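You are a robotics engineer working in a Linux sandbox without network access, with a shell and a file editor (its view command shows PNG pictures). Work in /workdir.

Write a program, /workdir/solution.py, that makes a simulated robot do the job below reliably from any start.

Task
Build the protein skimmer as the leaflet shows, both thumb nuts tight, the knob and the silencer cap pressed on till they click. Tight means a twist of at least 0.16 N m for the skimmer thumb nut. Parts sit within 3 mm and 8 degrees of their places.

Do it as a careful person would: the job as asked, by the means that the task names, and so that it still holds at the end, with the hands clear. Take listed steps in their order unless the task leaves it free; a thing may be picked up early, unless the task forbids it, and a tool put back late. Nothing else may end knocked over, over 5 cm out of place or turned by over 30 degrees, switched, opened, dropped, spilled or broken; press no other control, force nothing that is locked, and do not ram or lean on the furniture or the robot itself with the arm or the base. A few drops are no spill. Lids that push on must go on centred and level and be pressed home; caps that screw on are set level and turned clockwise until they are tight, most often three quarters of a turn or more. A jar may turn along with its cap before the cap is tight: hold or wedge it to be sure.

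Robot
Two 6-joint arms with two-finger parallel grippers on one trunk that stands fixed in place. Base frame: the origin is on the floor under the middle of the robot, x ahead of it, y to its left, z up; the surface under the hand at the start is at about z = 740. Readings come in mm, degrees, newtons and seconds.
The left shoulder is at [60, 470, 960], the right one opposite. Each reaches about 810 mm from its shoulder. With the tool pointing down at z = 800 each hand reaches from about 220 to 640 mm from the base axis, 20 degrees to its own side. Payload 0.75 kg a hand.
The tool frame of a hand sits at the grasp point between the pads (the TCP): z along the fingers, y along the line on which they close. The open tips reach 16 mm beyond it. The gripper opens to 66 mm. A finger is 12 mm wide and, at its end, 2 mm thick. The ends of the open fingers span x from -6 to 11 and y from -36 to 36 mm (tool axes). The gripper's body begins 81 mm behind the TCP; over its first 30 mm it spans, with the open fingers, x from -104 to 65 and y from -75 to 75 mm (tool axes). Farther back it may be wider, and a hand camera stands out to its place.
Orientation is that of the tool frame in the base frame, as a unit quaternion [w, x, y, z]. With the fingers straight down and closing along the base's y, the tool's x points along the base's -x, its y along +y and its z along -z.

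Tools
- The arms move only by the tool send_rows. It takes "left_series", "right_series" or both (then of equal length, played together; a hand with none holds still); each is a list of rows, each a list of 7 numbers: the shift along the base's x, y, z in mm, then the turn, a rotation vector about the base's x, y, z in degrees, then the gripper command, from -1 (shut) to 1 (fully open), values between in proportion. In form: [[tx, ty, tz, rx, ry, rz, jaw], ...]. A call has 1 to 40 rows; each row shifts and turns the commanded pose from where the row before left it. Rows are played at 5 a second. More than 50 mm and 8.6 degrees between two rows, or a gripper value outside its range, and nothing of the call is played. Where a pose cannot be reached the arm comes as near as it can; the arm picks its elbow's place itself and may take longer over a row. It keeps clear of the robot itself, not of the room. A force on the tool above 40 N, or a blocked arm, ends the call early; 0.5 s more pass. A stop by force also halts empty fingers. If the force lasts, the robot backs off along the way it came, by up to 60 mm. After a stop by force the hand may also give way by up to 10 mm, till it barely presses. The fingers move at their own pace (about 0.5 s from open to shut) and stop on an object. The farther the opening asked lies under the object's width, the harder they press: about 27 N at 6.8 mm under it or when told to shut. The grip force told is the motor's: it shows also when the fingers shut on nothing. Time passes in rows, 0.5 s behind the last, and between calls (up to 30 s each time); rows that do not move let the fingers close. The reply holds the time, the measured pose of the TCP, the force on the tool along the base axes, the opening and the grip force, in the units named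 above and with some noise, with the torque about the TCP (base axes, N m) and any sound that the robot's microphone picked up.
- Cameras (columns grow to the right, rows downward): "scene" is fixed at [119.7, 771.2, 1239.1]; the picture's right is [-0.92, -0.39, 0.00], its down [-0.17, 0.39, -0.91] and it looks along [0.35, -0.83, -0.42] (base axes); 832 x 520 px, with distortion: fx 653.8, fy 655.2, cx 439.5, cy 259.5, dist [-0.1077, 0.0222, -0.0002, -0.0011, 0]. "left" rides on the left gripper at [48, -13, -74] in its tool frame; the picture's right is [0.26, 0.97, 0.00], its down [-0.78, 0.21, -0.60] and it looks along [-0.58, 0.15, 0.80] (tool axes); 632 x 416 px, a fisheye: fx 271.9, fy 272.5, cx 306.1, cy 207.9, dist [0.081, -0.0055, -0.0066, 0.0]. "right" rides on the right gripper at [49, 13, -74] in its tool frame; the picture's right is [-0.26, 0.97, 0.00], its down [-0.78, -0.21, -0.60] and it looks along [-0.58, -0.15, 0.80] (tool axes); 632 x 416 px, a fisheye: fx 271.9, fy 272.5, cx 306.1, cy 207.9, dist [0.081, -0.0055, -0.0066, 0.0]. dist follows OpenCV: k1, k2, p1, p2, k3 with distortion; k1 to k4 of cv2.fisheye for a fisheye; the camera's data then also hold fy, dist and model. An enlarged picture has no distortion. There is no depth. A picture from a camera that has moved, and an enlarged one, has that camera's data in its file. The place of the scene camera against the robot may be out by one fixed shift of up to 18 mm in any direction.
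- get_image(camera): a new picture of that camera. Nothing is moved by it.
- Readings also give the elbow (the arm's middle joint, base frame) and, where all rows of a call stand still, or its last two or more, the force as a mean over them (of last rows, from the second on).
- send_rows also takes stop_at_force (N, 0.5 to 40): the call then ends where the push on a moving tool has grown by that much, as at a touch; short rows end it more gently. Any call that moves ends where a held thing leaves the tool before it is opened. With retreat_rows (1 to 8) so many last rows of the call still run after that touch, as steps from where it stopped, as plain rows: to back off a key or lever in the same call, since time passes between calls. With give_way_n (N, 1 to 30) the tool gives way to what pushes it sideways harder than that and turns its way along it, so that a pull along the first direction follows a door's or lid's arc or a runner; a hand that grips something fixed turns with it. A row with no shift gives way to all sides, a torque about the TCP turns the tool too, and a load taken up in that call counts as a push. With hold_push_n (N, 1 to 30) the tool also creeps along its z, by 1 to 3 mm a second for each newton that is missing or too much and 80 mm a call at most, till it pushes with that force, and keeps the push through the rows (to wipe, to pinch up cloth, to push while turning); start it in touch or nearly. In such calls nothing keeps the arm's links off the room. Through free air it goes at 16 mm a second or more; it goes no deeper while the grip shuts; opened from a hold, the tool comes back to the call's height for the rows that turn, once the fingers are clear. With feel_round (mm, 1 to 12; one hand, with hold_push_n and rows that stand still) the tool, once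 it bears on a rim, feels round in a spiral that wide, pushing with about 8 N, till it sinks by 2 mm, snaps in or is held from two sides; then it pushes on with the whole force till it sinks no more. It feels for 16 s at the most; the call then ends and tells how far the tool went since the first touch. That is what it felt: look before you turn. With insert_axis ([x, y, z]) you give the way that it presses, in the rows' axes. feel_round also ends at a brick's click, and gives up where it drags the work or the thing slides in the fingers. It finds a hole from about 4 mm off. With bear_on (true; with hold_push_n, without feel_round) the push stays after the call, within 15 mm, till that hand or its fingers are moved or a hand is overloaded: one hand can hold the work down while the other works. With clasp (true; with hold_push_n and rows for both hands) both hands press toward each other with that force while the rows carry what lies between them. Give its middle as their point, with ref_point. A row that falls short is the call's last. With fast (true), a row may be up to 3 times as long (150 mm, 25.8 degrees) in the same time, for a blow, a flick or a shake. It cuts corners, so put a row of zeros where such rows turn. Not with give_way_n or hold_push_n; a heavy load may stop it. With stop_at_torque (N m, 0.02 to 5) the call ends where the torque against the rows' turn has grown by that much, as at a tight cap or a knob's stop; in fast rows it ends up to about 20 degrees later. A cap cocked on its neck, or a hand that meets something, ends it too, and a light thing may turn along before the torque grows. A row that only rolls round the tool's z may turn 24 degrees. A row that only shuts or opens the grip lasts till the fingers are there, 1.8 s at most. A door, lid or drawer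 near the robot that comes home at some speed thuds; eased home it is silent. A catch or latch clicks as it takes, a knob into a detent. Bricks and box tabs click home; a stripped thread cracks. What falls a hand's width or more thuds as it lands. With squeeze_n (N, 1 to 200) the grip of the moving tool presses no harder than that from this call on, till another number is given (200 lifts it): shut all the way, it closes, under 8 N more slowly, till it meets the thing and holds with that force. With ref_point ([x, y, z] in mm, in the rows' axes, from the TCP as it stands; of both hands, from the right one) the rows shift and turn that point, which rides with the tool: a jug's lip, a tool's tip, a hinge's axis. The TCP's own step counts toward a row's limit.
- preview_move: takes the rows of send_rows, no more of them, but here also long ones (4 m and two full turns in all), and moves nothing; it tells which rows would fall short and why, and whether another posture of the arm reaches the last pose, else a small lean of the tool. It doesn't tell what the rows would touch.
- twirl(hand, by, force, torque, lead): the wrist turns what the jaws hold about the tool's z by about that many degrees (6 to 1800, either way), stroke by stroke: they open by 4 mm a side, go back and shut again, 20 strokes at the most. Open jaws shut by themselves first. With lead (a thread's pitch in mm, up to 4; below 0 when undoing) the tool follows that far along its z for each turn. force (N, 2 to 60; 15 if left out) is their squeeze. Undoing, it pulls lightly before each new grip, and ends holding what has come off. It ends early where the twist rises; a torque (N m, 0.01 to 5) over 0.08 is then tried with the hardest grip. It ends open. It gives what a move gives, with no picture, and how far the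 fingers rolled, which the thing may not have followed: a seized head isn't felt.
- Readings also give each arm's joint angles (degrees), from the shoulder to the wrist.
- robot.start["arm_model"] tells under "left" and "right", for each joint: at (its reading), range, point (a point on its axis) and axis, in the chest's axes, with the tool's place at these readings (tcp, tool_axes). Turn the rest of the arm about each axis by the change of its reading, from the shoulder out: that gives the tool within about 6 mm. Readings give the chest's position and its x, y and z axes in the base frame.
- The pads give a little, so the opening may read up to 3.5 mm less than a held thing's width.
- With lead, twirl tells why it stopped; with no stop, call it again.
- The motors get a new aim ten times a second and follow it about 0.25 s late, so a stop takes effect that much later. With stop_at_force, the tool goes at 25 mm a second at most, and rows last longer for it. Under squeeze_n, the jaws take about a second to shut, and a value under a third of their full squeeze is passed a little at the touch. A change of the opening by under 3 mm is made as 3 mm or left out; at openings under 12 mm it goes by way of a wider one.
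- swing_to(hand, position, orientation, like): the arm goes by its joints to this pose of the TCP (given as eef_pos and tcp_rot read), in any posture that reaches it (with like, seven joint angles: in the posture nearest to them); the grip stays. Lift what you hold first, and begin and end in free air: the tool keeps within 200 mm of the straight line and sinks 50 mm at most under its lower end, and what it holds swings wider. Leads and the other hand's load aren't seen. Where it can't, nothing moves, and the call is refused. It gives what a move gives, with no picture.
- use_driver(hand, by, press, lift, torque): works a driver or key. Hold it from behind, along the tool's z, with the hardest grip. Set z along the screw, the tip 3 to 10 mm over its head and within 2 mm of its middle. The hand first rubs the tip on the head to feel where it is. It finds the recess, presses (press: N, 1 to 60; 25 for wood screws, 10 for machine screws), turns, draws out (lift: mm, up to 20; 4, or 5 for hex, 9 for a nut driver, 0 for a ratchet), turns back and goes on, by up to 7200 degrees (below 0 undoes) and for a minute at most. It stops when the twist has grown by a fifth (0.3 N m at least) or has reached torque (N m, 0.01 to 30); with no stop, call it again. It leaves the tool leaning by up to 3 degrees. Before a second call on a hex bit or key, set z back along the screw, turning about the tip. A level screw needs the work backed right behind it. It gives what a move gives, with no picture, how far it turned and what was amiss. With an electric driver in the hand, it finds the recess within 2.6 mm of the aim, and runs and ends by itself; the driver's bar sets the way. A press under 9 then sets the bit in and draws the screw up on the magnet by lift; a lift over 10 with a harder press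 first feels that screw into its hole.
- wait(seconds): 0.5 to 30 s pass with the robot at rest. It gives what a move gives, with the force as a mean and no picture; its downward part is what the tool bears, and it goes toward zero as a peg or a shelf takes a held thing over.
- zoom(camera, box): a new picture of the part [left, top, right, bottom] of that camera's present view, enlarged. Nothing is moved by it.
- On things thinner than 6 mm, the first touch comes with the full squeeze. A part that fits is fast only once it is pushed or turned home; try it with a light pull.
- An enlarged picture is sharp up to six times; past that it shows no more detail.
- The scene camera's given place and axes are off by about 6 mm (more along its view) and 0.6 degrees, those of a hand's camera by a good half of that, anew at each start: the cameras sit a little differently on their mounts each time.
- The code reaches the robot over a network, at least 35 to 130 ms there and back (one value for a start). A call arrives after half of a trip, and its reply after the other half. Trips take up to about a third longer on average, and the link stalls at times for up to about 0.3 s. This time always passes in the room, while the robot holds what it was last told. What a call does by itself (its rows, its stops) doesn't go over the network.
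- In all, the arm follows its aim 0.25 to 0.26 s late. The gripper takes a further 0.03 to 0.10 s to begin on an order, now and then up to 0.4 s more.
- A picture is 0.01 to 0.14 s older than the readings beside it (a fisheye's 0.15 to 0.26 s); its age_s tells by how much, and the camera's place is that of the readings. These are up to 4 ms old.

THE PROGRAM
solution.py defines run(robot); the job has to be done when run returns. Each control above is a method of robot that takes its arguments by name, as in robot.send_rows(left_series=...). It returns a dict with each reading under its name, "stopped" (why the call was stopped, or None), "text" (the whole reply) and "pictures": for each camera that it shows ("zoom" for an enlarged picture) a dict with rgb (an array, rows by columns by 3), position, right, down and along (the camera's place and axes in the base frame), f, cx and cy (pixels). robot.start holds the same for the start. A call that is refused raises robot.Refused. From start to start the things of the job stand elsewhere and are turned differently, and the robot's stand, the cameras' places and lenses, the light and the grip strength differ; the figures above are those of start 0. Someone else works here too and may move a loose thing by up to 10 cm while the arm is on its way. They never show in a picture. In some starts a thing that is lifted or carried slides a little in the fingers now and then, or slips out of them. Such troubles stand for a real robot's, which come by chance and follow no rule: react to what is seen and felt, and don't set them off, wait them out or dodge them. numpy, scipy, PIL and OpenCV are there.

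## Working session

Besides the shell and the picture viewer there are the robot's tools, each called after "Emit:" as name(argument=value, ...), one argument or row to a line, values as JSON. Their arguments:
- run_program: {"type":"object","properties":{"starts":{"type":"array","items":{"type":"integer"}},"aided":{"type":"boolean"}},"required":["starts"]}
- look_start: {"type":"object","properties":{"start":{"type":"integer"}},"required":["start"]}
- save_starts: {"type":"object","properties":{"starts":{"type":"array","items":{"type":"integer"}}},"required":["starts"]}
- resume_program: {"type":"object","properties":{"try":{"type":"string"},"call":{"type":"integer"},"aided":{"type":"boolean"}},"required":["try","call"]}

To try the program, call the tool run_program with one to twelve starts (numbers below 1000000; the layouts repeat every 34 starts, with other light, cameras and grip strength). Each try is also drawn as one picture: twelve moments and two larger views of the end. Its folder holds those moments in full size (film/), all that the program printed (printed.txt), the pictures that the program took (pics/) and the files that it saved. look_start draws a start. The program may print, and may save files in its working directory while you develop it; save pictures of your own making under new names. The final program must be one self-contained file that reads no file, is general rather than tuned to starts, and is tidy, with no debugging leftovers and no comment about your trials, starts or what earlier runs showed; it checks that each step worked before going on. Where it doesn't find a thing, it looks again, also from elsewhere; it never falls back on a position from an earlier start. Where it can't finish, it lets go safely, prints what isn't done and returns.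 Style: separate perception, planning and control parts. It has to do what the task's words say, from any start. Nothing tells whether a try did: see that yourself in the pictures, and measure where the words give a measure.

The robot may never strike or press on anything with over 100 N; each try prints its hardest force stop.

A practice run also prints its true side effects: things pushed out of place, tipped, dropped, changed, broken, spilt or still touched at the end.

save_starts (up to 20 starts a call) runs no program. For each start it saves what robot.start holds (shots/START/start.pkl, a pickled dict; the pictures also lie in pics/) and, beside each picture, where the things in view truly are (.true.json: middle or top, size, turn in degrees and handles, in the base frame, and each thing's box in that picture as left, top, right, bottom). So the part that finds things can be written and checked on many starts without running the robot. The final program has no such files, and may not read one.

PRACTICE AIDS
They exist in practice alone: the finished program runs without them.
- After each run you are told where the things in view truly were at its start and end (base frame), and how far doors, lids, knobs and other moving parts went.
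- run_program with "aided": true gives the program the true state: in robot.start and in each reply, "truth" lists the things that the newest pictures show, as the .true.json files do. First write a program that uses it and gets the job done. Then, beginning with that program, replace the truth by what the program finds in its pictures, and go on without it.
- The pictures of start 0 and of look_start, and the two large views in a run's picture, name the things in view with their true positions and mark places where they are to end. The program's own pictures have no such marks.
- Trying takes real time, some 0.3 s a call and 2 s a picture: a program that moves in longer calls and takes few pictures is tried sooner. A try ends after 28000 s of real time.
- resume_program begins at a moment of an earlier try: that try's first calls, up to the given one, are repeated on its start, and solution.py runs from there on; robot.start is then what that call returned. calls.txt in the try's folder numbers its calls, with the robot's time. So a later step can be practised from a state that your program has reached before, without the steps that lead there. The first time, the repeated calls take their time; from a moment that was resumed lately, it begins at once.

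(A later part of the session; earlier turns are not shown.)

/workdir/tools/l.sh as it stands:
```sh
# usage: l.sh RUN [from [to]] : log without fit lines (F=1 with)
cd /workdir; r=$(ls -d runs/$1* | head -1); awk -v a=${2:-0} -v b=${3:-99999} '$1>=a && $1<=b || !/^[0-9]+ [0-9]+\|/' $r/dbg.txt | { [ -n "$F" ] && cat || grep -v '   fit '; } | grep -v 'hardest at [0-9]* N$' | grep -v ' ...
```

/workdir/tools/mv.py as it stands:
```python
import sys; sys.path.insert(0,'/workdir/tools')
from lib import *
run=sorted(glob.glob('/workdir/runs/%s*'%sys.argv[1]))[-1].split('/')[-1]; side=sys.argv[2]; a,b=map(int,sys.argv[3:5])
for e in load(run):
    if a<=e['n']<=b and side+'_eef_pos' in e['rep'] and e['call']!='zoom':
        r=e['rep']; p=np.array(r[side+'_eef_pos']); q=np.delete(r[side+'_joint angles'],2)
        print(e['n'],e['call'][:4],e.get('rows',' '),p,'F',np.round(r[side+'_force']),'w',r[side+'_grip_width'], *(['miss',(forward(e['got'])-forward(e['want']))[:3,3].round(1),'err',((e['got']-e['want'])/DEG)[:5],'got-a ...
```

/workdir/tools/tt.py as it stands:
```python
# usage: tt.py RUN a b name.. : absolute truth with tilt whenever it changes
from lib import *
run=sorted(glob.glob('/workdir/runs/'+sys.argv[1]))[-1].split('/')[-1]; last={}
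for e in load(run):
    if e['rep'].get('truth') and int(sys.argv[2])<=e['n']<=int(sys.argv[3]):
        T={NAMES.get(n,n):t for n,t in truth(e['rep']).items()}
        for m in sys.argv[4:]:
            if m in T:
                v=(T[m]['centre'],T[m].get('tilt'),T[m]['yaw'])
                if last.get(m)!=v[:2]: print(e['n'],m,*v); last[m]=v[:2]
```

```bash
cd /workdir; for r in runs/035_start*; do n=$(basename $r); a=$(grep -m1 'CHECKPOINT 14' $r/dbg.txt | cut -d' ' -f1); b=$(grep -m1 'CHECKPOINT 15' $r/dbg.txt | cut -d' ' -f1); [ -z "$a" ] && continue; [ -z "$b" ] && b=$((a+85)); [ $n = 035_start53 ] && continue; echo "== $n"; sh tools/l.sh $n $a $b | grep -v 'aligned\|CHECKP\| at \[\|width' | cut -d'|' -f2 | cut -c1-75 | sed 's/ \[[^]]*\]$//' | tr '\n' ';' | cut -c1-2300; echo; done
```

```text
== 035_start12
 FITTED neck tube [0.56 0.32 0.03] tilt 0.4 True; pick small seal left lean 0 cost 3.9; measured [ 0.81 -0.78 64.93] tilt 0.9 F; landed [-0.49 -0.69 49.11]; pushed 1 [-0.38 -0.58 49.21]; pushed 3 [-0.35 -0.58 49.24]; landed [ 0.88 -0.02 49.71]; pushed 1 [ 0.72 0.23 49.22]; pushed 3 [ 0.76 0.23 49.31]; measured [ 0.78 0.3 48.75] tilt 0.4 F; FITTED small seal [-0.42 0.38 47.24] tilt 2.4 False; push small seal right lean 10; sink 0.0 [ 0.25 0.71 48.39]; sink 5.0 [-0.63 -1.25 47.3 ]; sink 5.0 [ 0.68 0.77 46.62]; sink 10.0 [-0.31 -0.03 44.02]; sink 10.0 [ 0.47 0.57 42.89]; sink 15.0 [-1.24 -1.68 43.72]; sink 20.0 [ 0.73 0.61 32.71]; sink 20.0 [ 0.03 -0.91 32.57]; sink 25.0 [ 0.27 -0.25 19.43]; sink 25.0 [-0.03 -0.95 17.58]; PUSHED small seal [ 0.23 -0.04 17.45] tilt 9.6 False to 17.5; push small seal right lean 0; sink 0.0 [-0.44 -0.02 19.72]; sink 5.0 [-0.33 -0.17 16.27]; sink 5.0 [-0.18 0.08 14.95]; sink 10.0 [-0.24 -0.11 11.48]; sink 10.0 [-0.39 -0.27 11.23];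 sink 15.0 [-0.39 -0.22 1.51]; sink 15.0 [-0.69 -0.54 1.04]; sink 20.0 [-0.2 -0.05 0.05]; PUSHED small seal [-0.58 -0.5 -0.09] tilt 0.8 False to 4.7; push small seal right lean 0; sink 0.0 [-0.7 0.33 1. ]; sink 0.0 [0.36 0.05 0.38]; sink 5.0 [ 0.25 -0.08 0.38]; sink 10.0 [ 0.36 -0.19 0.37]; sink 15.0 [ 0.4 -0.15 0.27]; sink 20.0 [ 0.41 -0.13 0.27]; PUSHED small seal [-0.44 -0.58 -0.17] tilt 0.8 True to 0.6; pick collection cup right lean 20 cost 0.5;

== 035_start34
 FITTED neck tube [0.35 0.51 0.27] tilt 0.7 True; pick small seal left lean 20 cost 4.7; measured [-2.06 -0.59 64.06] tilt 0.6 F; landed [ 0.39 0.52 49.66]; pushed 1 [ 0.73 0.5 49.2 ]; pushed 3 [ 0.23 0.93 49.12]; landed [ 0.92 -0.01 49.19]; pushed 1 [ 1.6 -0.46 49.06]; measured [ 1.24 0.64 49.12] tilt 1.7 F; landed [ 0.26 -0.84 50.81]; pushed 1 [-0.2 -0.41 50.45]; pushed 3 [-0.3 -0.03 50.13]; landed [-1.44 -0.15 50.59]; pushed 1 [-0.69 -0.82 49.96]; pushed 3 [-1.14 -0.89 49.87]; measured [-0.93 -0.84 49.77] tilt 0.5 F; landed [-1.73 -0.85 50.47]; pushed 1 [-1.8 -0.7 50.05]; pushed 3 [-1.93 -0.24 50.16]; landed [-0.6 -0.81 50.13]; pushed 1 [-1.11 0.15 50.04]; pushed 3 [-1.29 0.18 50.03]; measured [-1.02 -0.69 49.57] tilt 0.3 F; landed [-0.54 0.95 48.65]; pushed 1 [-0.12 0.82 48.25]; pushed 3 [-0.43 1.3 48.21]; measured [-0.33 1.51 48.69] tilt 1.5 F; landed [-0.13 0.63 48.68]; pushed 1 [-0.37 1.02 48.25]; pushed 3 [-0.43 1.21 48.24]; measured [-0. 1.44 48.53] tilt 1.4 F; FITTED small seal [ 0.32 -0.2 45.59] tilt 13.9 False; straighten small seal right;

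== 035_start35
 FITTED neck tube [ 0.39 -0.04 0.58] tilt 0.2 True; pick small seal left lean 0 cost 3.5; BAD small seal; measured [-0.67 0.5 67.77] tilt 0.3 F; FITTED small seal [ 0.26 0.77 46.44] tilt 12.7 False; straighten small seal left; levelled [-2.4 -3.5 49.37]; FITTED small seal [ 0.58 1.04 46.83] tilt 11.6 False; straighten small seal left; levelled [-2.26 -3.96 49.88]; FITTED small seal [ 0.65 0.77 47.17] tilt 12.1 False; straighten small seal left; levelled [-2.19 -2.66 49.48]; FITTED small seal [ 0.56 1.23 47.29] tilt 10.3 False; straighten small seal left;

== 035_start36
 FITTED neck tube [0.65 0.22 0.53] tilt 0.6 True; pick small seal left lean 0 cost 3.1; BAD small seal; measured [ 0.17 2.69 61.84] tilt 0.5 F; FITTED small seal [-0.13 0.48 48.84] tilt 3.3 False; push small seal left lean 0; sink 0.0 [ 0.55 0.05 49.32]; sink 5.0 [ 0.56 0.06 48.38]; sink 10.0 [ 1.01 -0.72 47.76]; sink 15.0 [ 0.21 0.1 41.83]; sink 15.0 [ 0.29 0. 34.44]; sink 15.0 [ 0.35 -0.1 28.15]; sink 15.0 [ 0.22 0.07 24.99]; sink 15.0 [ 0.57 -0.32 18.92]; sink 15.0 [ 0.39 -0.08 18.94]; sink 20.0 [-0.08 0.04 8.65]; sink 20.0 [-0.01 0.29 5.42]; sink 20.0 [ 0.23 -0.05 -0.48]; PUSHED small seal [-0.26 0.77 -0.01] tilt 0.2 True to -0.1; pick collection cup right lean 20 cost 0.7;

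== 035_start38
 FITTED neck tube [-0.09 -0.33 0.01] tilt 0.5 True; pick small seal left lean 0 cost 3.3; measured [-0.27 -0.66 62.91] tilt 0.5 F; landed [-0.48 -0.45 48.88]; pushed 1 [-0.38 -0.53 48.77]; pushed 3 [-0.31 -0.51 48.81]; landed [ 0.14 0.19 48.72]; pushed 1 [-0.08 0.36 48.84]; pushed 3 [ 0.25 0.06 48.71]; measured [-0.03 -0.26 48.71] tilt 0.7 F; FITTED small seal [-0.33 -0.35 48.71] tilt 0.8 False; push small seal left lean 0; sink 0.0 [ 0.46 -0.29 48.95]; sink 5.0 [ 0.17 0.63 48.59]; sink 10.0 [ 0.53 -0.28 48.18]; sink 15.0 [-0.47 1.21 48.11]; sink 20.0 [ 0.1 0.42 36.18]; sink 20.0 [-0.06 0.87 31.53]; sink 20.0 [ 0.08 0.82 16.44]; sink 20.0 [ 0.13 0.95 12.02]; sink 20.0 [-0.26 0.81 6.42]; sink 20.0 [-0.08 0.84 0.1 ]; PUSHED small seal [-0.44 0.94 0.05] tilt 0.9 True to 0.2; pick collection cup right lean 10 cost 0.4;

== 035_start48
 FITTED neck tube [-0.27 0.65 0.47] tilt 0.3 True; pick small seal left lean 10 cost 4.0; TEXT send_rows stopped in row 3 (left hand): the held thing left the tool;; TROUBLE stopped in row 3 (left hand): the held thing left the tool; the co; guess small seal 0.65/0.40 [369.73 278.39 740. ] 0; guess small seal 0.75/0.40 [370.7 278.94 746.29] -1; guess small seal 0.71/0.40 [369.23 279.15 750.47] -1; pick small seal left lean 10 cost 3.9; measured [-0.94 -0.14 65.72] tilt 0.9 F; landed [-0.88 -0.04 50.76]; pushed 1 [-0.77 0.43 48.85]; pushed 3 [-0.89 1.02 48.45]; measured [-0.43 0.1 48.26] tilt 0.9 F; FITTED small seal [-0.14 0.15 48.16] tilt 1.3 False; push small seal right lean 0; TROUBLE the right hand met something; at seat small seal 0.97; push small seal right lean 0; sink 0.0 [-0.14 -0.18 48.91]; sink 5.0 [ 0.08 0.1 48.31]; sink 10.0 [-0.26 -0.58 44.25]; sink 10.0 [-0.45 -0.66 44.29]; sink 15.0 [-0.14 -0.12 41.3 ]; sink 15.0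 [-0.54 -0.82 41.18]; sink 20.0 [-0.21 -0.28 30.29]; sink 20.0 [-0.55 -1.09 26.82]; sink 20.0 [-0.13 -0.49 12.11]; sink 20.0 [-0.59 -1.04 9.41]; sink 20.0 [-0.28 -0.59 0.19]; PUSHED small seal [ 0.02 -0.11 -0.23] tilt 0.8 True to 0.4; pick collection cup right lean 10 cost 0.5;

== 035_start51
 FITTED neck tube [0.48 0.59 0.27] tilt 0.4 True; pick small seal left lean 20 cost 5.2; BAD small seal; measured [-0.19 0.02 64.95] tilt 3.2 F; FITTED small seal [ 0.1 1.04 45.99] tilt 0.3 False; push small seal right lean 0; sink 0.0 [ 0.8 0.3 45.93]; sink 5.0 [ 0.75 0.23 45.98]; sink 10.0 [ 0.63 -0.07 45.87]; sink 15.0 [ 0.72 -0.55 42.32]; sink 15.0 [ 0.73 -0.55 36.81]; sink 15.0 [ 0.8 -0.47 31.78]; sink 15.0 [ 0.83 -0.26 27.52]; sink 15.0 [ 0.69 -0.43 21.26]; sink 15.0 [ 0.79 -0.69 18.93]; sink 15.0 [ 0.79 -0.46 13.18]; sink 15.0 [ 0.87 -0.23 6.98]; sink 15.0 [ 0.85 -0.09 1.87]; sink 15.0 [ 0.6 -0.34 1.62]; sink 20.0 [ 0.64 -0.42 0.3 ]; PUSHED small seal [-0.14 0.59 -0.19] tilt 0.1 True to 0.2; pick collection cup right lean 0 cost 0.0;
```

```bash
cd /workdir && python3 tools/mv.py 035_start53 left 1145 1156 | cut -c1-200; python3 tools/tt.py 035_start53 1085 1200 "neck tube" "base" | head -30; cat exp/e13.py exp/full.py exp/bad.py
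```

```text
1145 send 2 [307.2   9.8 987.2] F [ 0. -2. -5.] w 4.3 miss [-0.5 -0.  -1.2] err [-0.08  0.1   0.06  0.1   0.02] got-aim [2.39 0.58 0.15]
1146 send 4 [306.6  10.4 983.9] F [  6. -11.   2.] w 4.3 miss [-1.   0.5  1. ] err [-0.11 -0.14  0.05  0.08  0.21] got-aim [ 2.19 -0.4   0.59]
1147 send 3 [306.8  10.3 983.2] F [ 3. -7. 13.] w 4.3 miss [-0.8  0.3  1.3] err [-0.1  -0.23  0.15  0.08  0.03] got-aim [ 0.26 -0.36  0.41]
1148 send 3 [306.8  10.4 983.2] F [-2.  0.  8.] w 4.3 miss [-0.8  0.5  2. ] err [-0.05 -0.22  0.01 -0.02  0.2 ] got-aim [ 0.01 -0.07  0.59]
1149 wait   [306.8  10.4 983.2] F [-2.  1.  8.] w 4.3 q [ 62.6  35.4  52.1  -2.3  92.6 -73.4]
1152 send   [306.4  10.8 985.4] F [ 3. -4.  5.] w 16.2 q [ 62.7  35.2  52.1  -2.3  92.7 -73.4]
1153 send 3 [ 306.3   11.9 1009. ] F [-8. 13. -5.] w 16.2 miss [-0.6  1.5 -0.1] err [-0.   -0.17  0.32  0.07  0.17] got-aim [0.41 0.83 0.31]
1154 wait   [ 306.4   11.8 1009.1] F [-7. 14. -4.] w 16.2 q [ 62.6  36.   46.1  -2.4  98.3 -73.5]
1085 neck tube [319.0, 4.0, 935.0] 0 147.0
1085 base [330.0, 3.0, 812.0] 0 -92.0
1086 neck tube [319.0, 3.0, 935.0] 0 147.0
1130 neck tube [320.0, 2.0, 935.0] 1 147.0
1131 neck tube [320.0, 3.0, 935.0] 0 147.0
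1136 neck tube [319.0, 3.0, 935.0] 0 147.0
1137 neck tube [320.0, 2.0, 935.0] 0 147.0
1143 neck tube [320.0, 3.0, 935.0] 1 147.0
1144 neck tube [320.0, 2.0, 935.0] 0 147.0
1147 neck tube [320.0, 3.0, 935.0] 0 147.0
1148 neck tube [320.0, 2.0, 935.0] 0 147.0
1152 neck tube [322.0, 1.0, 936.0] 6 148.0
1153 neck tube [320.0, 3.0, 935.0] 0 148.0
1166 neck tube [321.0, 3.0, 935.0] 1 149.0
1167 neck tube [325.0, 0.0, 937.0] 13 149.0
1169 neck tube [320.0, 1.0, 936.0] 5 149.0
1170 neck tube [319.0, 4.0, 935.0] 0 149.0
1182 neck tube [320.0, 3.0, 935.0] 1 147.0
1183 neck tube [324.0, 0.0, 937.0] 12 150.0
1185 neck tube [320.0, 2.0, 936.0] 4 149.0
1186 neck tube [319.0, 4.0, 935.0] 0 148.0
1199 neck tube [319.0, 3.0, 935.0] 1 148.0
1200 neck tube [324.0, 0.0, 937.0] 13 149.0
def tr(r,*names):
    out=[]
    for m in names:
        for e in r.log[::-1]:
            T={NAMES.get(n,n):t for n,t in truth(e['rep']).items()} if e['rep'].get('truth') else {}
            if m in T: out.append('%s@%d %s tilt %s'%(m,e['n'],T[m]['centre'],T[m].get('tilt'))); break
    return ' | '.join(out)
def state(J,step):
    part,host=J.things[step.part],J.things[step.host]
    return np.array(misfit(part,host.T@pose(step.seat)))
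def guarded(J,step,f):
    try: f(step)
    except Trouble as t:
        log('TROUBLE',t); VAR[1]=0; J.recover(J.things[step.part],step)
    VAR[1]=0
def trials(r,J,step,seq,rng):
    part,host=J.things[step.part],J.things[step.host]
    for v in seq:
        a=rng.uniform(0,6.28); d=rng.uniform(2,3.2)
        VAR[:]=[0.5,(d*math.cos(a),d*math.sin(a))] if v=='bad' else [v,0]
        guarded(J,step,J.bring); log('TRIAL',v,step.part,state(J,step),tr(r,step.part,step.host))
        for k in range(2):
            level,height,tilt=state(J,step)
            if part.frame.parent is host.frame and (tilt>7 or level>2.2):
                guarded(J,step,J.hands.straighten); log('TRIAL straighten',step.part,state(J,step),tr(r,step.part,step.host))
    VAR[:]=[0.5,0]
    J.insist(part,lambda:J.advance(step),step); log('TRIAL done',tr(r,step.part,step.host))
def main(r):
    w=World(r); J=Job(w); rng=np.random.default_rng(int(r.start['left_eef_pos'][0]*10))
    try:
        J.scout.calibrate(); J.scout.survey(); J.make_room()
        J.planner.reserved=[(w.things['base'],w.things['base'].T)]
        checkpoint(w,'large')
        try: trials(r,J,LEAFLET[0],[4,1.5,0.5,4,'bad'],rng)
        except Trouble as t: log('GAVE UP',t)
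        J.build([LEAFLET[4],LEAFLET[13]])
        trials(r,J,LEAFLET[14],['bad',4,1.5,0.5,4,'bad'],rng)
        log('ALL DONE')
    except Trouble as t: log('GAVE UP',t)
    J.park()
def main(r):
    import builtins
    def say(*a,**k):
        builtins.print(*a,**k)
        if 'file' not in k and str(a[0]).startswith(('Giving','Not done','The skimmer is')): log('GAVE UP' if str(a[0])[0]!='T' else 'ALL DONE',*a)
    globals()['print']=say
    real_run(r)
_fit=Hands.fit; _bad={'small seal','large seal'}
def fit_bad(h,step,carry):
    r=carry.arm.robot; rng=np.random.default_rng(int(r.start['left_eef_pos'][0]*10)+len(_bad))
    if step.part in _bad:
        _bad.discard(step.part); a=rng.uniform(0,6.28); d=rng.uniform(1.8,2.8)
        if rng.uniform()<0.5: VAR[1]=(d*math.cos(a),d*math.sin(a)); log('BAD',step.part)
    try: _fit(h,step,carry)
    finally: VAR[1]=0
Hands.fit=fit_bad
```

```bash
cd /workdir
for s in 51 34 12 38 35 36; do r=035_start$s; a=$(grep -m1 'FITTED small' runs/$r/dbg.txt | cut -d' ' -f1); echo "== $r $a"; python3 tools/tt.py $r $((a-12)) $((a)) "small seal" "neck tube" | tr -d ',' | sed 's/\.0//g' | tr '\n' ';'; echo; python3 tools/mv.py $r left $((a-8)) $((a-3)) | cut -c1-70; done
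```

```text
== 035_start51 1132
1120 small seal [317 -82 984] 3 -13;1120 neck tube [318 -82 935] 0 105;1121 small seal [317 -82 985] 3 -13;1122 small seal [318 -83 970] 0 -14;1123 small seal [317 -82 970] 0 -14;1124 small seal [316 -82 971] 0 -14;1125 small seal [317 -81 970] 0 -14;1126 small seal [316 -81 970] 0 -14;1128 small seal [316 -81 966] 0 -13;1128 neck tube [317 -82 935] 0 106;
1124 send 1 [327.1 -75.3 987.1] F [ 10. -21.   3.] w 4.0 miss [ 0.5 -0
1125 send 1 [327.7 -74.8 986.3] F [  9. -18.   3.] w 4.0 miss [ 1.1 -0
1126 send 1 [327.4 -74.8 986. ] F [ 10. -20.   4.] w 4.0 miss [ 0.8 -0
1127 send 1 [327.4 -74.6 986. ] F [ 10. -19.   5.] w 4.0 miss [ 0.8 -0
1128 send   [326.9 -74.5 985.9] F [  9. -19.   4.] w 16.0 q [66.  43. 
1129 send 4 [ 326.3  -74.8 1006. ] F [-8. 16. -4.] w 16.0 miss [-1.2 -
== 035_start34 1173
1161 small seal [319 -60 969] 2 -13;1161 neck tube [319 -62 935] 0 33;1162 small seal [318 -60 972] 1 -13;1163 small seal [319 -61 969] 0 -13;1163 neck tube [319 -62 935] 1 32;1164 small seal [319 -60 969] 1 -13;1164 neck tube [319 -62 935] 0 32;1165 neck tube [318 -62 935] 0 32;1169 small seal [320 -63 965] 26 -17;1169 neck tube [318 -63 936] 3 32;1170 small seal [320 -60 965] 29 -18;1170 neck tube [318 -61 935] 0 32;
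1165 send 3 [328.1 -56.  985.5] F [-5. 11.  1.] w 4.0 miss [ 0.4 -0.  
1166 wait   [328.2 -56.  985.4] F [-5. 12.  0.] w 4.0 q [64.2 35.3 54.
1169 send   [332.2 -54.2 986. ] F [-4. 12.  3.] w 15.6 q [63.9 35.4 54
1170 send 4 [ 327.6  -56.8 1009.4] F [-7. 14. -5.] w 16.0 miss [-0.6 -
== 035_start12 1137
1125 small seal [357 2 971] 1 122;1125 neck tube [358 2 935] 0 20;1126 small seal [357 1 971] 1 122;1127 small seal [357 2 969] 1 122;1133 small seal [358 1 967] 1 122;1133 neck tube [358 1 935] 1 20;1134 small seal [357 2 967] 2 122;1134 neck tube [358 2 935] 0 20;
1129 send 2 [345.9  11.5 983.3] F [-2.  5.  5.] w 4.4 miss [0.2 0.5 2.
1130 wait   [345.9  11.5 983.3] F [-2.  5.  4.] w 4.4 q [ 58.9  40.8  
1133 send   [345.7  12.3 983.6] F [-4. 10.  4.] w 15.7 q [ 58.9  40.8 
1134 send 4 [ 346.8   10.4 1007.4] F [ 4. -7.  3.] w 16.4 miss [ 1.1 -
== 035_start38 1249
1237 small seal [325 2 969] 1 -17;1237 neck tube [325 2 935] 0 138;1238 small seal [326 2 971] 1 -17;1238 neck tube [326 2 937] 0 138;1239 small seal [325 2 969] 1 -17;1239 neck tube [325 2 935] 0 138;1240 small seal [325 3 969] 1 -17;1240 neck tube [325 2 935] 1 138;1241 small seal [326 2 968] 1 -17;1241 neck tube [326 2 935] 0 138;1245 small seal [327 0 969] 1 -16;1245 neck tube [326 1 936] 2 138;1246 small seal [325 2 968] 1 -16;1246 neck tube [325 2 935] 0 138;
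1241 send 3 [322.5  15.  984.2] F [-6.  9.  2.] w 3.9 miss [-0.6 -0.1 
1242 wait   [322.5  14.9 984.1] F [-5.  9.  2.] w 3.9 q [61.4 35.9 51.
1245 send   [322.3  16.  984.8] F [-5.  8.  6.] w 15.4 q [61.4 35.9 51
1246 send 4 [ 322.7   15.1 1005. ] F [-7. 14. -5.] w 16.0 miss [ 0.2  
== 035_start35 1021
1009 small seal [327 -4 987] 0 -16;1009 neck tube [328 -4 935] 0 -115;1013 small seal [328 -5 973] 0 -15;1014 small seal [328 -3 972] 0 -15;1017 small seal [328 -3 966] 13 -15;
1013 send 9 [325.7  15.7 990.4] F [ 11. -17.   4.] w 4.0 miss [0.7 0.3
1014 send 1 [325.6  17.  989. ] F [ 10. -17.   3.] w 4.0 miss [-0.5 -0
1015 send 1 [325.5  17.3 988.7] F [ 10. -17.   4.] w 4.0 miss [-0.6 -0
1016 send 1 [325.5  17.4 988.8] F [  8. -17.   4.] w 4.0 miss [-0.6 -0
1017 send   [326.   17.8 988. ] F [ 10. -16.   4.] w 16.0 q [59.  37.1
1018 send 4 [ 326.6   17.4 1013.3] F [-9. 15. -6.] w 16.0 miss [ 0.9 -
== 035_start36 1023
1011 small seal [348 23 981] 0 -41;1011 neck tube [346 21 935] 0 82;1013 small seal [346 23 968] 1 -41;1013 neck tube [346 22 935] 0 83;1015 small seal [346 21 969] 1 -41;1015 neck tube [346 21 936] 1 83;1016 small seal [344 20 970] 1 -41;1016 neck tube [345 21 937] 2 83;1017 small seal [344 20 971] 1 -41;1017 neck tube [345 20 938] 2 83;1018 small seal [344 20 969] 0 -41;1018 neck tube [345 20 936] 3 83;1019 small seal [345 23 969] 3 -40;1019 neck tube [346 22 935] 1 84;1020 small seal [346 22 968] 3 -41;1020 neck tube [346 22 935] 0 83;
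1015 send 1 [341.3  30.4 988. ] F [-7. 13. -4.] w 4.1 miss [ 2.3  1.8 
1016 send 1 [339.7  29.3 989. ] F [ 0.  1. -5.] w 4.1 miss [ 0.7  0.7 
1017 send 1 [339.8  29.  990. ] F [ 0.  1. -3.] w 4.1 miss [0.8 0.5 0.
1018 send 1 [339.6  28.2 988.1] F [ 8. -8.  9.] w 4.1 miss [ 0.6 -0.4 
1019 send   [337.2  27.6 984.7] F [ 1. -0.  1.] w 16.0 q [56.6 32.2 57
1020 send 4 [ 338.1   28.8 1008.9] F [-7.  9. -5.] w 16.0 miss [-1.4  
```

```bash
cd /workdir
cat src/f_eyes.py; sed -n 60,139p src/f_find.py
```

```text
# ======================================================================
# Perception: cameras
# ======================================================================

def camera_pose(data):
    U, _, V = np.linalg.svd(np.array([data["right"], data["down"], data["along"]]).T)
    return pose(data["position"], U @ V)


class Camera:
    """The fisheye camera on a hand."""

    SHARPEST_BOX = 100

    def __init__(self, robot, estimate, arm):
        self.robot, self.name, self.arm = robot, arm.side, arm
        self.lens = robot.start["pictures"][arm.side]
        self.size = np.array(self.lens["rgb"].shape[1::-1])
        self.frame = Frame(estimate, arm.tool, inv(arm.read_pose) @ camera_pose(self.lens), spreads(2.8, 2.8, 0.35, 0.35))
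        on_table = self.pixels(lattice(range(260, 640, 15), range(-450, 451, 15), [TABLE_Z])).astype(int)
        columns, rows = on_table[np.all((on_table >= 0) & (on_table < self.size), axis=1)].T
        colours = self.lens["rgb"][rows, columns]
        self.table = commonest(colours[colours[:, 1] > 0.6 * np.percentile(colours[:, 1], 70)])

    def pixels(self, points):
        """Where points of the room lie in the camera's own, distorted picture."""
        seen, lens = apply(inv(self.frame.T), points), self.lens
        out = np.minimum(np.arctan2(np.linalg.norm(seen[:, :2], axis=1), seen[:, 2])[:, None], 1.3)
        out = out * (1 + lens["dist"][0] * out ** 2 + lens["dist"][1] * out ** 4)
        return unit(seen[:, :2]) * out * lens["f"] + [lens["cx"], lens["cy"]]

    def take(self, points, margin=6):
        """An enlarged picture round some points of the room; None if they are out of view."""
        pixels = self.pixels(points)
        low, high = np.maximum(pixels.min(0) - margin, 0), np.minimum(pixels.max(0) + margin, self.size)
        if np.any(high - low < 2 * margin):
            return None
        lacking = np.maximum(self.SHARPEST_BOX - (high - low), 0) / 2
        low, high = np.maximum(low - lacking, 0), np.minimum(high + lacking, self.size)
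        data = self.robot.zoom(camera=self.name, box=[int(v) for v in (*low, *high)])["pictures"]["zoom"]
        picture = Picture(data, self.table)
        if picture.table_share > 0.3:
            self.table = picture.table
        return picture


class Thing:
    """A part of the kit, or a stand that parts lie on."""

    def __init__(self, name, kind, estimate):
        self.name, self.kind, self.solids = name, kind, SHAPES[kind]
        self.corners = bounds(self.solids)
        self.height = self.corners[:, 2].max()
        self.round = all(isinstance(solid, Lathe) for solid in self.solids)
        self.glassy = any(solid.material == GLASS for solid in self.solids)
        self.radius = self.corners[:, 0].max()
        on_top = [r for solid in self.solids if isinstance(solid, Lathe) for r, z in solid.a if z == self.height]
        self.rim = sum(on_top) / 2
        self.frame = Frame(estimate, None, np.eye(4), spreads())
        self.located, self.secured, self.pushes = False, False, 0

    @property
    def T(self):
        return self.frame.T

    def standing_spread(self, level):
        """How far off the pose of a thing that stands on the table may be."""
        return spreads(level, 0.1, 0.03, 0 if self.round else 0.7 * level)


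class World:
    """The arms, the cameras and the things, and how pictures correct what is known of them."""

    def __init__(self, robot):
        self.estimate = estimate = Estimate()
        self.arms = [Arm(robot, side, estimate) for side in ("left", "right")]
        self.eyes = {arm: Camera(robot, estimate, arm) for arm in self.arms}
        self.things = {name: Thing(name, name, estimate) for name in SHAPES if name != "thumb nut"}
        self.things.update({name: Thing(name, "thumb nut", estimate) for name in ("first nut", "second nut")})
        self.table = table_top(lattice((250, 750), (-500, 500)))

    def other(self, arm):
        return self.arms[arm is self.arms[0]]

    def located(self):
        lost = [thing.frame for thing in self.things.values() if not thing.located]
        return [thing for thing in self.things.values() if thing.located and not any(map(thing.frame.hangs_on, lost))]

    def holder(self, thing):
        return next((arm for arm in self.arms if thing.frame.parent is arm.tool), None)

    def held_by(self, arm):
        return [thing for thing in self.located() if self.holder(thing) is arm]

    def marks(self, part, host):
        """The things of the skimmer against which a part is measured."""
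        base, plate = self.things["base"], self.things["cone plate"]
        return list(dict.fromkeys([plate if plate.frame.parent is base.frame and plate is not part else base, host]))

    def clicks(self):
        return sum(arm.clicks for arm in self.arms)

    def inland(self, points):
        """How far points lie inside the table's edge."""
        sides = self.table[0].planes[np.abs(self.table[0].planes[:, 2]) < 0.5]
        return -(points[:, :2] @ sides[:, :2].T + sides[:, 3]).max(1)

    def thing_under(self, point, radius):
        """A thing on the table that reaches into a circle round a point, or None."""
        return next((thing for thing in self.located() if thing.frame.parent is None
                     and np.linalg.norm((apply(thing.T, cloud(thing.kind)) - point)[:, :2], axis=1).min() < radius), None)

    def jostle(self, thing, amount):
        """A thing may have shifted within its play, and so may all that it stands on."""
        for each in self.located():
            if each is thing or thing.frame.hangs_on(each.frame):
                play = spreads(0.1, 0.1, 0.1, 0 if each.round else 0.1) * (amount if each is thing else 0.5)
                self.estimate.loosen(each.frame, play if each.frame.parent else each.standing_spread(0.3 * amount) * [1, 1, 0, 0, 0, 1])

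    def lose(self, thing):
        """All that is known of a thing is that it lies somewhere near where it was."""
        below = pose([*thing.T[:2, 3], TABLE_Z], rot_z(yaw_of(thing.T)))
        self.estimate.put(thing.frame, None, below, thing.standing_spread(30))
        thing.located = thing.secured = False
        for arm in self.arms:
            arm.load = sum(GRIPS[held.kind].weight for held in self.held_by(arm))

    def slipped(self, arm, thing, amount):
        """A held thing may have slid or swung between the pads."""
        self.estimate.loosen(thing.frame, amount * np.array([1, 0.2, 1, 0.4 * DEG, 2 * DEG, 0.7 * DEG]), arm.T @ pose(PADS))

    def in_view(self, camera, picture, but):
        """What may hide a thing or show behind it: solids, their pose in the camera's axes, and whether that is fixed."""
        back = inv(camera.frame.T)
        placed = [(thing.solids, thing.T, not thing.frame.hangs_on(but)) for thing in self.located() if thing.frame is not but]
        for arm in self.arms:
            bodies = arm.bodies(arm.angles, None if arm.tool is but else arm.width, arm is not camera.arm)
            placed += [(solids, T, True) for solids, T in bodies]
        shown = [(self.table, back, True)]
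        for solids, T, fixed in placed:
            corners = apply(back @ T, bounds(solids))
            pixels = picture.project(corners)
            if np.any(corners[:, 2] > 0) and np.all((pixels.max(0) > 0) & (pixels.min(0) < picture.size)):
                shown.append((solids, back @ T, fixed))
        return shown

    def fit(self, camera, picture, solids, frame):
        guess, covariance = self.estimate.expected(frame, camera.frame)
        return Fit(picture, solids, guess, covariance, self.in_view(camera, picture, frame)).run()

    def accept(self, camera, fit, frame):
        """Takes a fit into the estimate, allowing for the faults of the shapes."""
        doubt = np.diag(spreads(0.06, 0.06, 0.04, 0.04) ** 2)
        doubt[:3, :3] += np.outer(fit.T[:3, 3], fit.T[:3, 3]) * 0.007 ** 2
        soften = np.linalg.inv(np.eye(6) + fit.information @ doubt)
        pull = fit.pull - fit.information @ twist_between(fit.guess, fit.T)
        self.estimate.observe(frame, camera.frame, fit.T, soften @ fit.information, soften @ pull)

    def picture(self, camera, points):
        if any(arm.unsettled for arm in self.arms):
            reply = camera.robot.wait(seconds=0.5)
            for arm in self.arms:
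                arm.take(reply)
                arm.unsettled = False
        return camera.take(points)

    def look(self, camera, *things, around=None, least=0.3):
        """Measures things in one new picture; gives those that were seen well."""
        if around is None:
            around = np.vstack([apply(thing.T, thing.corners) for thing in things])
        picture, seen = self.picture(camera, around), []
        for thing in things if picture is not None else ():
            fit = self.fit(camera, picture, thing.solids, thing.frame)
            if fit.quality > least and fit.count > 30:
                self.accept(camera, fit, thing.frame)
                seen.append(thing)
        return seen

    def look_at_fingers(self, arm):
        camera = self.eyes[arm]
        picture = self.picture(camera, apply(arm.T, [[4, -40, 16], [4, 40, 16], [-10, 0, -10]]))
        fit = self.fit(camera, picture, fingers(arm.width), arm.tool)
        if fit.quality > 0.4:
            self.accept(camera, fit, arm.tool)

    def table(self):
        """As much of the table top as has been seen."""
        green = cv2.erode((self.layer(TABLE, 0) > 0.7).astype(np.uint8), np.ones((5, 5)))
        largest = max(cv2.findContours(green, cv2.RETR_EXTERNAL, cv2.CHAIN_APPROX_SIMPLE)[0], key=cv2.contourArea)
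        return table_top(cv2.approxPolyDP(cv2.convexHull(largest), 3, True)[:, 0] * self.CELL + self.CORNER)

    def guesses(self, thing, most=4):
        """Poses, clear of all that is located, at which the chart looks most like a thing seen from above."""
        body = thing.solids[0]
        height = body.a[body.a[:, 0] > 0.9 * body.radius, 1].max() if thing.round else body.high[2]
        known = [other for other in self.world.located() if other.kind not in RIDERS or body.material in (WOOD, GLASS)]
        layer = self.layer(body.material, height, known)
        on_table = ramp(cv2.blur(self.layer(TABLE, 0), (31, 31)), 0.2, 0.6) if body.material == GLASS else 1
        half = int(np.linalg.norm(thing.corners[:, :2], axis=1).max() / self.CELL) + 8
        cells = lattice([height], *[np.arange(-half, half + 1) * self.CELL] * 2)[:, ::-1]
        peaks = []
        for yaw in [0] if thing.round else np.radians(np.arange(0, 360, 6)):
            gap = body.distance(cells @ rot_z(yaw) - EZ).reshape(2 * half + 1, -1)
            inside, around = gap < 0, (gap > 1.5) & (gap < 9)
            match = cv2.filter2D(layer, -1, inside / inside.sum() - around / around.sum()) * on_table
            for _ in range(most):
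                _, value, _, cell = cv2.minMaxLoc(match)
                peaks.append((value, pose([*np.multiply(cell, self.CELL) + self.CORNER, TABLE_Z], rot_z(yaw))))
                cv2.circle(match, cell, 20, -1, -1)
        guesses = []
        for value, T in sorted(peaks, key=lambda peak: -peak[0]):
            if value > 0.15 and all(norm(twist_between(T, other) / spreads(30, 30, 60, 60)) > 1 for _, other in guesses):
                guesses.append((value, T))
        return guesses[:most]

    def test(self, solids, T, spread):
        """Fits a shape in the views that show it best; gives how well it suits them, and its mean pose."""
        shown = []
        for view in self.views:
            pixels = view.picture.project(apply(view.back @ T, surface(solids, 12.0)))
            free = view.free[tuple(pixels[view.picture.contains(pixels)].astype(int).T[::-1])]
            shown.append(free.sum() / len(pixels) + 0.01 * view.picture.f / norm((view.back @ T)[:3, 3]))
        qualities, twists = [], []
        for k in np.argsort(shown)[::-1][:3]:
            if shown[k] > max(0.5, max(shown) - 0.25):
                view = self.views[k]
                axes = both_parts(view.back[:3, :3])
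                others = [(thing.solids, view.back @ thing.T, True) for thing in self.world.located()
                          if norm((thing.T - T)[:2, 3]) < 200]
                fit = Fit(view.picture, solids, view.back @ T, axes * spread ** 2 @ axes.T,
                          [(self.world.table, view.back, True), view.fingers, *others]).run()
                qualities.append(fit.quality * (fit.count > 20) + 1e-6)
                twists.append(twist_between(T, inv(view.back) @ fit.T))
        if not qualities:
            return 0.0, T
        return np.mean(qualities), nudged(T, np.average(twists, 0, np.square(qualities)) * (spread > spreads(0, 1, 1, 0)))

    def rests(self, thing, T):
        """Poses, with their spreads, in which a thing may rest at a place: on the table, or on what stands there."""
        if self.world.inland(T[None, :3, 3])[0] > -15:
            yield T, thing.standing_spread(3)
        if thing.round and not thing.glassy and self.world.thing_under(T[:3, 3], thing.radius - 3):
            for height in (8, 16):
                yield raised(T, height), spreads(3, 2.5, 50 / thing.height, 0)

    def find(self, thing):
        """Locates a thing that stands on the table or on another thing, if the views show it."""
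        riders = {self.world.things[name]: at for name, at in RIDERS.get(thing.kind, {}).items()}
        solids = thing.solids + [Lathe(solid.material, solid.a + [0, at[2]], at) for rider, at in riders.items()
                                 for solid in rider.solids]
        best, estimate = 0.47 if thing.glassy else 0.62, self.world.estimate
        found = None
        for match, place in self.guesses(thing):
            for T, spread in self.rests(thing, place):
                quality, T = self.test(solids, T, np.maximum(spread, spreads(2.5, 1, 0.2, 0)))
                log('  guess', thing.name, '%.2f/%.2f' % (quality, match), T[:3, 3], '%.0f' % (yaw_of(T) / DEG))  #D
                if quality + 0.3 * match > best:
                    best, found = quality + 0.3 * match, (T, spread)
        if found:
            estimate.put(thing.frame, None, *found)
            thing.located = True
            for rider, at in riders.items():
                estimate.put(rider.frame, thing.frame, pose(at), spreads(1.5, 0.2, 0.5, 0))
                rider.located = True
```

```bash
cd /workdir && sed -n '/^class Fit/,$p' src/d_edges.py; grep -n '^def ' src/a_geom.py
```

```text
class Fit:
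    """A shape's pose in a camera's axes as one picture shows it."""

    def __init__(self, picture, solids, guess, spread_of_guess, others):
        self.picture, self.solids, self.others = picture, solids, others
        self.guess, self.T = guess, guess
        self.covariance = spread_of_guess + np.diag([0.02] * 3 + [1e-6] * 3)
        self.prior = np.linalg.inv(self.covariance)
        self.quality, self.count = 0.0, 0
        self.information, self.pull = np.zeros((6, 6)), np.zeros(6)

    def outline(self, T, scale, most=450):
        """The outline at a pose; what is not fixed to the camera shifts along with the shape."""
        moved = T @ inv(self.guess)
        others = [(solids, P if fixed else moved @ P) for solids, P, fixed in self.others]
        return Outline(self.picture, self.solids, T, others, scale, most)

    def candidates(self, budget=6000, most=4):
        """The best poses on a grid over what is uncertain, and the coarseness at which they were sought."""
        outline = self.outline(self.guess, 1.0, 160)
        if len(outline) < 8:
            return [], 1.0
        root = np.linalg.cholesky(self.covariance)
        _, moves, ways = np.linalg.svd(outline.jacobian(self.picture, self.guess) @ root, full_matrices=False)
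        moves = np.maximum(moves / math.sqrt(len(outline)), 1e-6)
        for scale in SCALES:
            counts = np.floor(3.2 * moves / (1.3 * scale) + 0.3)
            if np.prod(2 * counts + 1) <= 2 * budget:
                break
        axes = [np.arange(-n, n + 1) * 1.3 * scale / m for n, m in zip(counts, moves)]
        grid = np.stack(np.meshgrid(*axes), -1).reshape(-1, 6)
        grid = grid[np.linalg.norm(grid, axis=1) < 3.6]
        twists = grid @ ways @ root.T
        scores = self.score(outline, twists, scale) - 0.004 * (grid ** 2).sum(1)
        best = []
        floor = 0.75 * scores.max()
        while len(best) < most and scores.max() > floor:
            k = scores.argmax()
            best.append(nudged(self.guess, twists[k]))
            scores[np.linalg.norm((grid - grid[k]) * moves, axis=1) < 2.8 * scale] = -np.inf
        return best, scale

    def score(self, outline, twists, scale):
        seen = apply(self.guess, outline.points)
        levers = np.cross(np.eye(3)[None], (seen - self.guess[:3, 3])[:, None])
        motion = np.concatenate([np.tile(np.eye(3), (len(seen), 1, 1)), levers], axis=1).astype(np.float32)
        pixels = self.picture.project(seen[:, None].astype(np.float32) + twists.astype(np.float32) @ motion)
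        return edge_score(self.picture, outline, pixels, outline.normals[:, None], scale)

    def edges(self, outline, T, scale, reach):
        """Along each normal: where the picture has edges, and how well each suits the point."""
        centre = (self.picture.project(apply(T, outline.points)) + 0.5) / scale - 0.5
        steps = np.arange(-reach - 3, reach + 4)
        line = centre[:, None] + steps[None, :, None] * outline.normals[:, None]
        sideways = outline.normals[:, None, ::-1] * [1, -1]
        image = self.picture.level(scale)
        colours = sum(cv2.remap(image, (line + k * sideways).astype(np.float32), None, cv2.INTER_LINEAR,
                                borderMode=cv2.BORDER_REPLICATE) for k in (-1.5, 0, 1.5)) / 3
        step = colour_step(colours[:, :-2], colours[:, 2:])
        left, middle, right = step[:, 1:-3], step[:, 2:-2], step[:, 3:-1]
        like, row = likeness(colours), np.arange(len(outline))
        first, second = like[row, :, outline.sides[0]], like[row, :, outline.sides[1]]
        suits = outline.strength(middle / (colours[:, 3:-3].mean(-1) + 0.15))
        suits = suits * outline.agreement(first[:, :-6], first[:, 6:], second[:, :-6], second[:, 6:])
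        suits = suits * ((middle >= left) & (middle > right)) * (middle / (middle.max(1, keepdims=True) + 1e-9)) ** 0.25
        where = steps[3:-3] + np.clip(0.5 * (right - left) / np.maximum(2 * middle - left - right, 1e-9), -0.5, 0.5)
        return where * scale, suits

    def refine(self, T, scale, outline):
        """Pulls the outline, which may be a little too stout or slim, onto the edges near it.

        Gives the pose and the share of the outline that found an edge."""
        where, suits = self.edges(outline, T, scale, 5)
        J = outline.jacobian(self.picture, T)
        per_mm = np.linalg.norm(J[:, :3], axis=1)
        outward = outline.points * [1, 1, 0] * 0.12 / bounds(self.solids)[:, :2].max()
        swell = (J[:, :3] * (outward @ T[:3, :3].T)).sum(1)
        variance = (0.35 * scale) ** 2 + (0.08 * per_mm) ** 2
        tolerance = np.maximum(0.9 * scale, 0.22 * per_mm)
        offset, twist, row = twist_between(self.guess, T), np.zeros(6), np.arange(len(outline))
        for width in (3.0, 2.2, 1.6, 1.2, 1.0, 1.0):
            miss = (where - (J @ twist)[:, None]) / (width * tolerance[:, None])
            belief = suits * np.exp(-0.5 * miss ** 2)
            pick = belief.argmax(1)
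            found = belief[row, pick] * outline.weights
            weights = found / variance * min(1.0, 30 / max(found.sum(), 1e-6))
            weighted = weights[:, None] * (J - np.outer(swell, weights * swell @ J) / (1 + weights @ swell ** 2))
            information, pull = weighted.T @ J, weighted.T @ where[row, pick]
            twist = np.linalg.solve(information + self.prior, pull - self.prior @ offset)
        self.information, self.pull = information, pull + information @ offset
        self.matches = (outline, T, where[row, pick], found)
        return nudged(T, twist), found.sum() / outline.weights.sum()

    def run(self):
        starts, scale = self.candidates()
        scales = [s for s in SCALES if s <= scale][::-2]
        scales = [scale] * 2 + scales[1:] + [1.0] * (1 + (scales[-1] > 1))
        for k, scale in enumerate(scales):
            ranked = []
            for T in starts:
                outline = self.outline(T, scale, 450 if scale == 1 else 250)
                if len(outline) >= 8:
                    ranked.append(self.refine(self.refine(T, scale, outline)[0], scale, outline) + (len(outline),))
                elif scale > 1:
                    ranked.append((T, 0.0, 0))
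            ranked.sort(key=lambda entry: -entry[1])
            if not ranked:
                self.quality, self.count = 0.0, 0
                return self
            self.T, self.quality, self.count = ranked[0]
            starts = [T for T, quality, _ in ranked[:max(1, min(3 - k, len(scales) - k - 1))] if quality >= 0.8 * self.quality]
        return self


SCALES = (1.0, 1.4, 2.0, 2.8, 4.0, 5.6, 8.0, 11.0, 16.0, 22.0)


def edge_score(picture, outline, pixels, normals, scale):
    """How well an outline suits the picture at each of many placings; pixels is points by placings by 2."""
    image = picture.level(scale)
    height, width = image.shape[:2]
    colours = image.reshape(-1, 3)
    index = []
    for side in (-1.3, 1.3):
        at = (pixels + 0.5) / scale + side * normals
        index.append(np.clip(at[..., 1], 0, height - 1).astype(int) * width + np.clip(at[..., 0], 0, width - 1).astype(int))
    used, place = np.zeros(len(colours), bool), np.zeros(len(colours), int)
    used[index[0]] = used[index[1]] = True
    place[used] = np.arange(used.sum())
    colours, before, after = colours[used], place[index[0]], place[index[1]]
    like, light = likeness(colours), colours.mean(1)
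    first, second = outline.sides[0][:, None], outline.sides[1][:, None]
    suits = outline.strength(colour_step(colours[before], colours[after]) / ((light[before] + light[after]) / 2 + 0.15))
    suits *= outline.agreement(like[before, first], like[after, first], like[before, second], like[after, second])
    return outline.weights @ suits / outline.weights.sum()
18:def unit(v):
23:def norm(v):
27:def rot(vector):
32:def rotvec(matrix):
40:def rot_y(a):
45:def rot_z(a):
50:def pose(position=(0, 0, 0), rotation=None):
58:def inv(T):
62:def apply(T, points):
66:def shifted(T, by):
70:def raised(T, by):
74:def spun(T, angle):
79:def nudged(T, twist):
84:def twist_between(A, B):
88:def turn_onto(a, b):
94:def angle_between(a, b):
98:def wrap(angle):
102:def yaw_of(T):
106:def from_quaternion(q):
111:def to_quaternion(R):
116:def tool_axes(azimuth, lean=0.0, roll=0.0):
127:def chain(q):
140:def forward(q):
144:def jacobian(q):
149:def inverse(T, limits=True):
168:def weight_torques(q):
```

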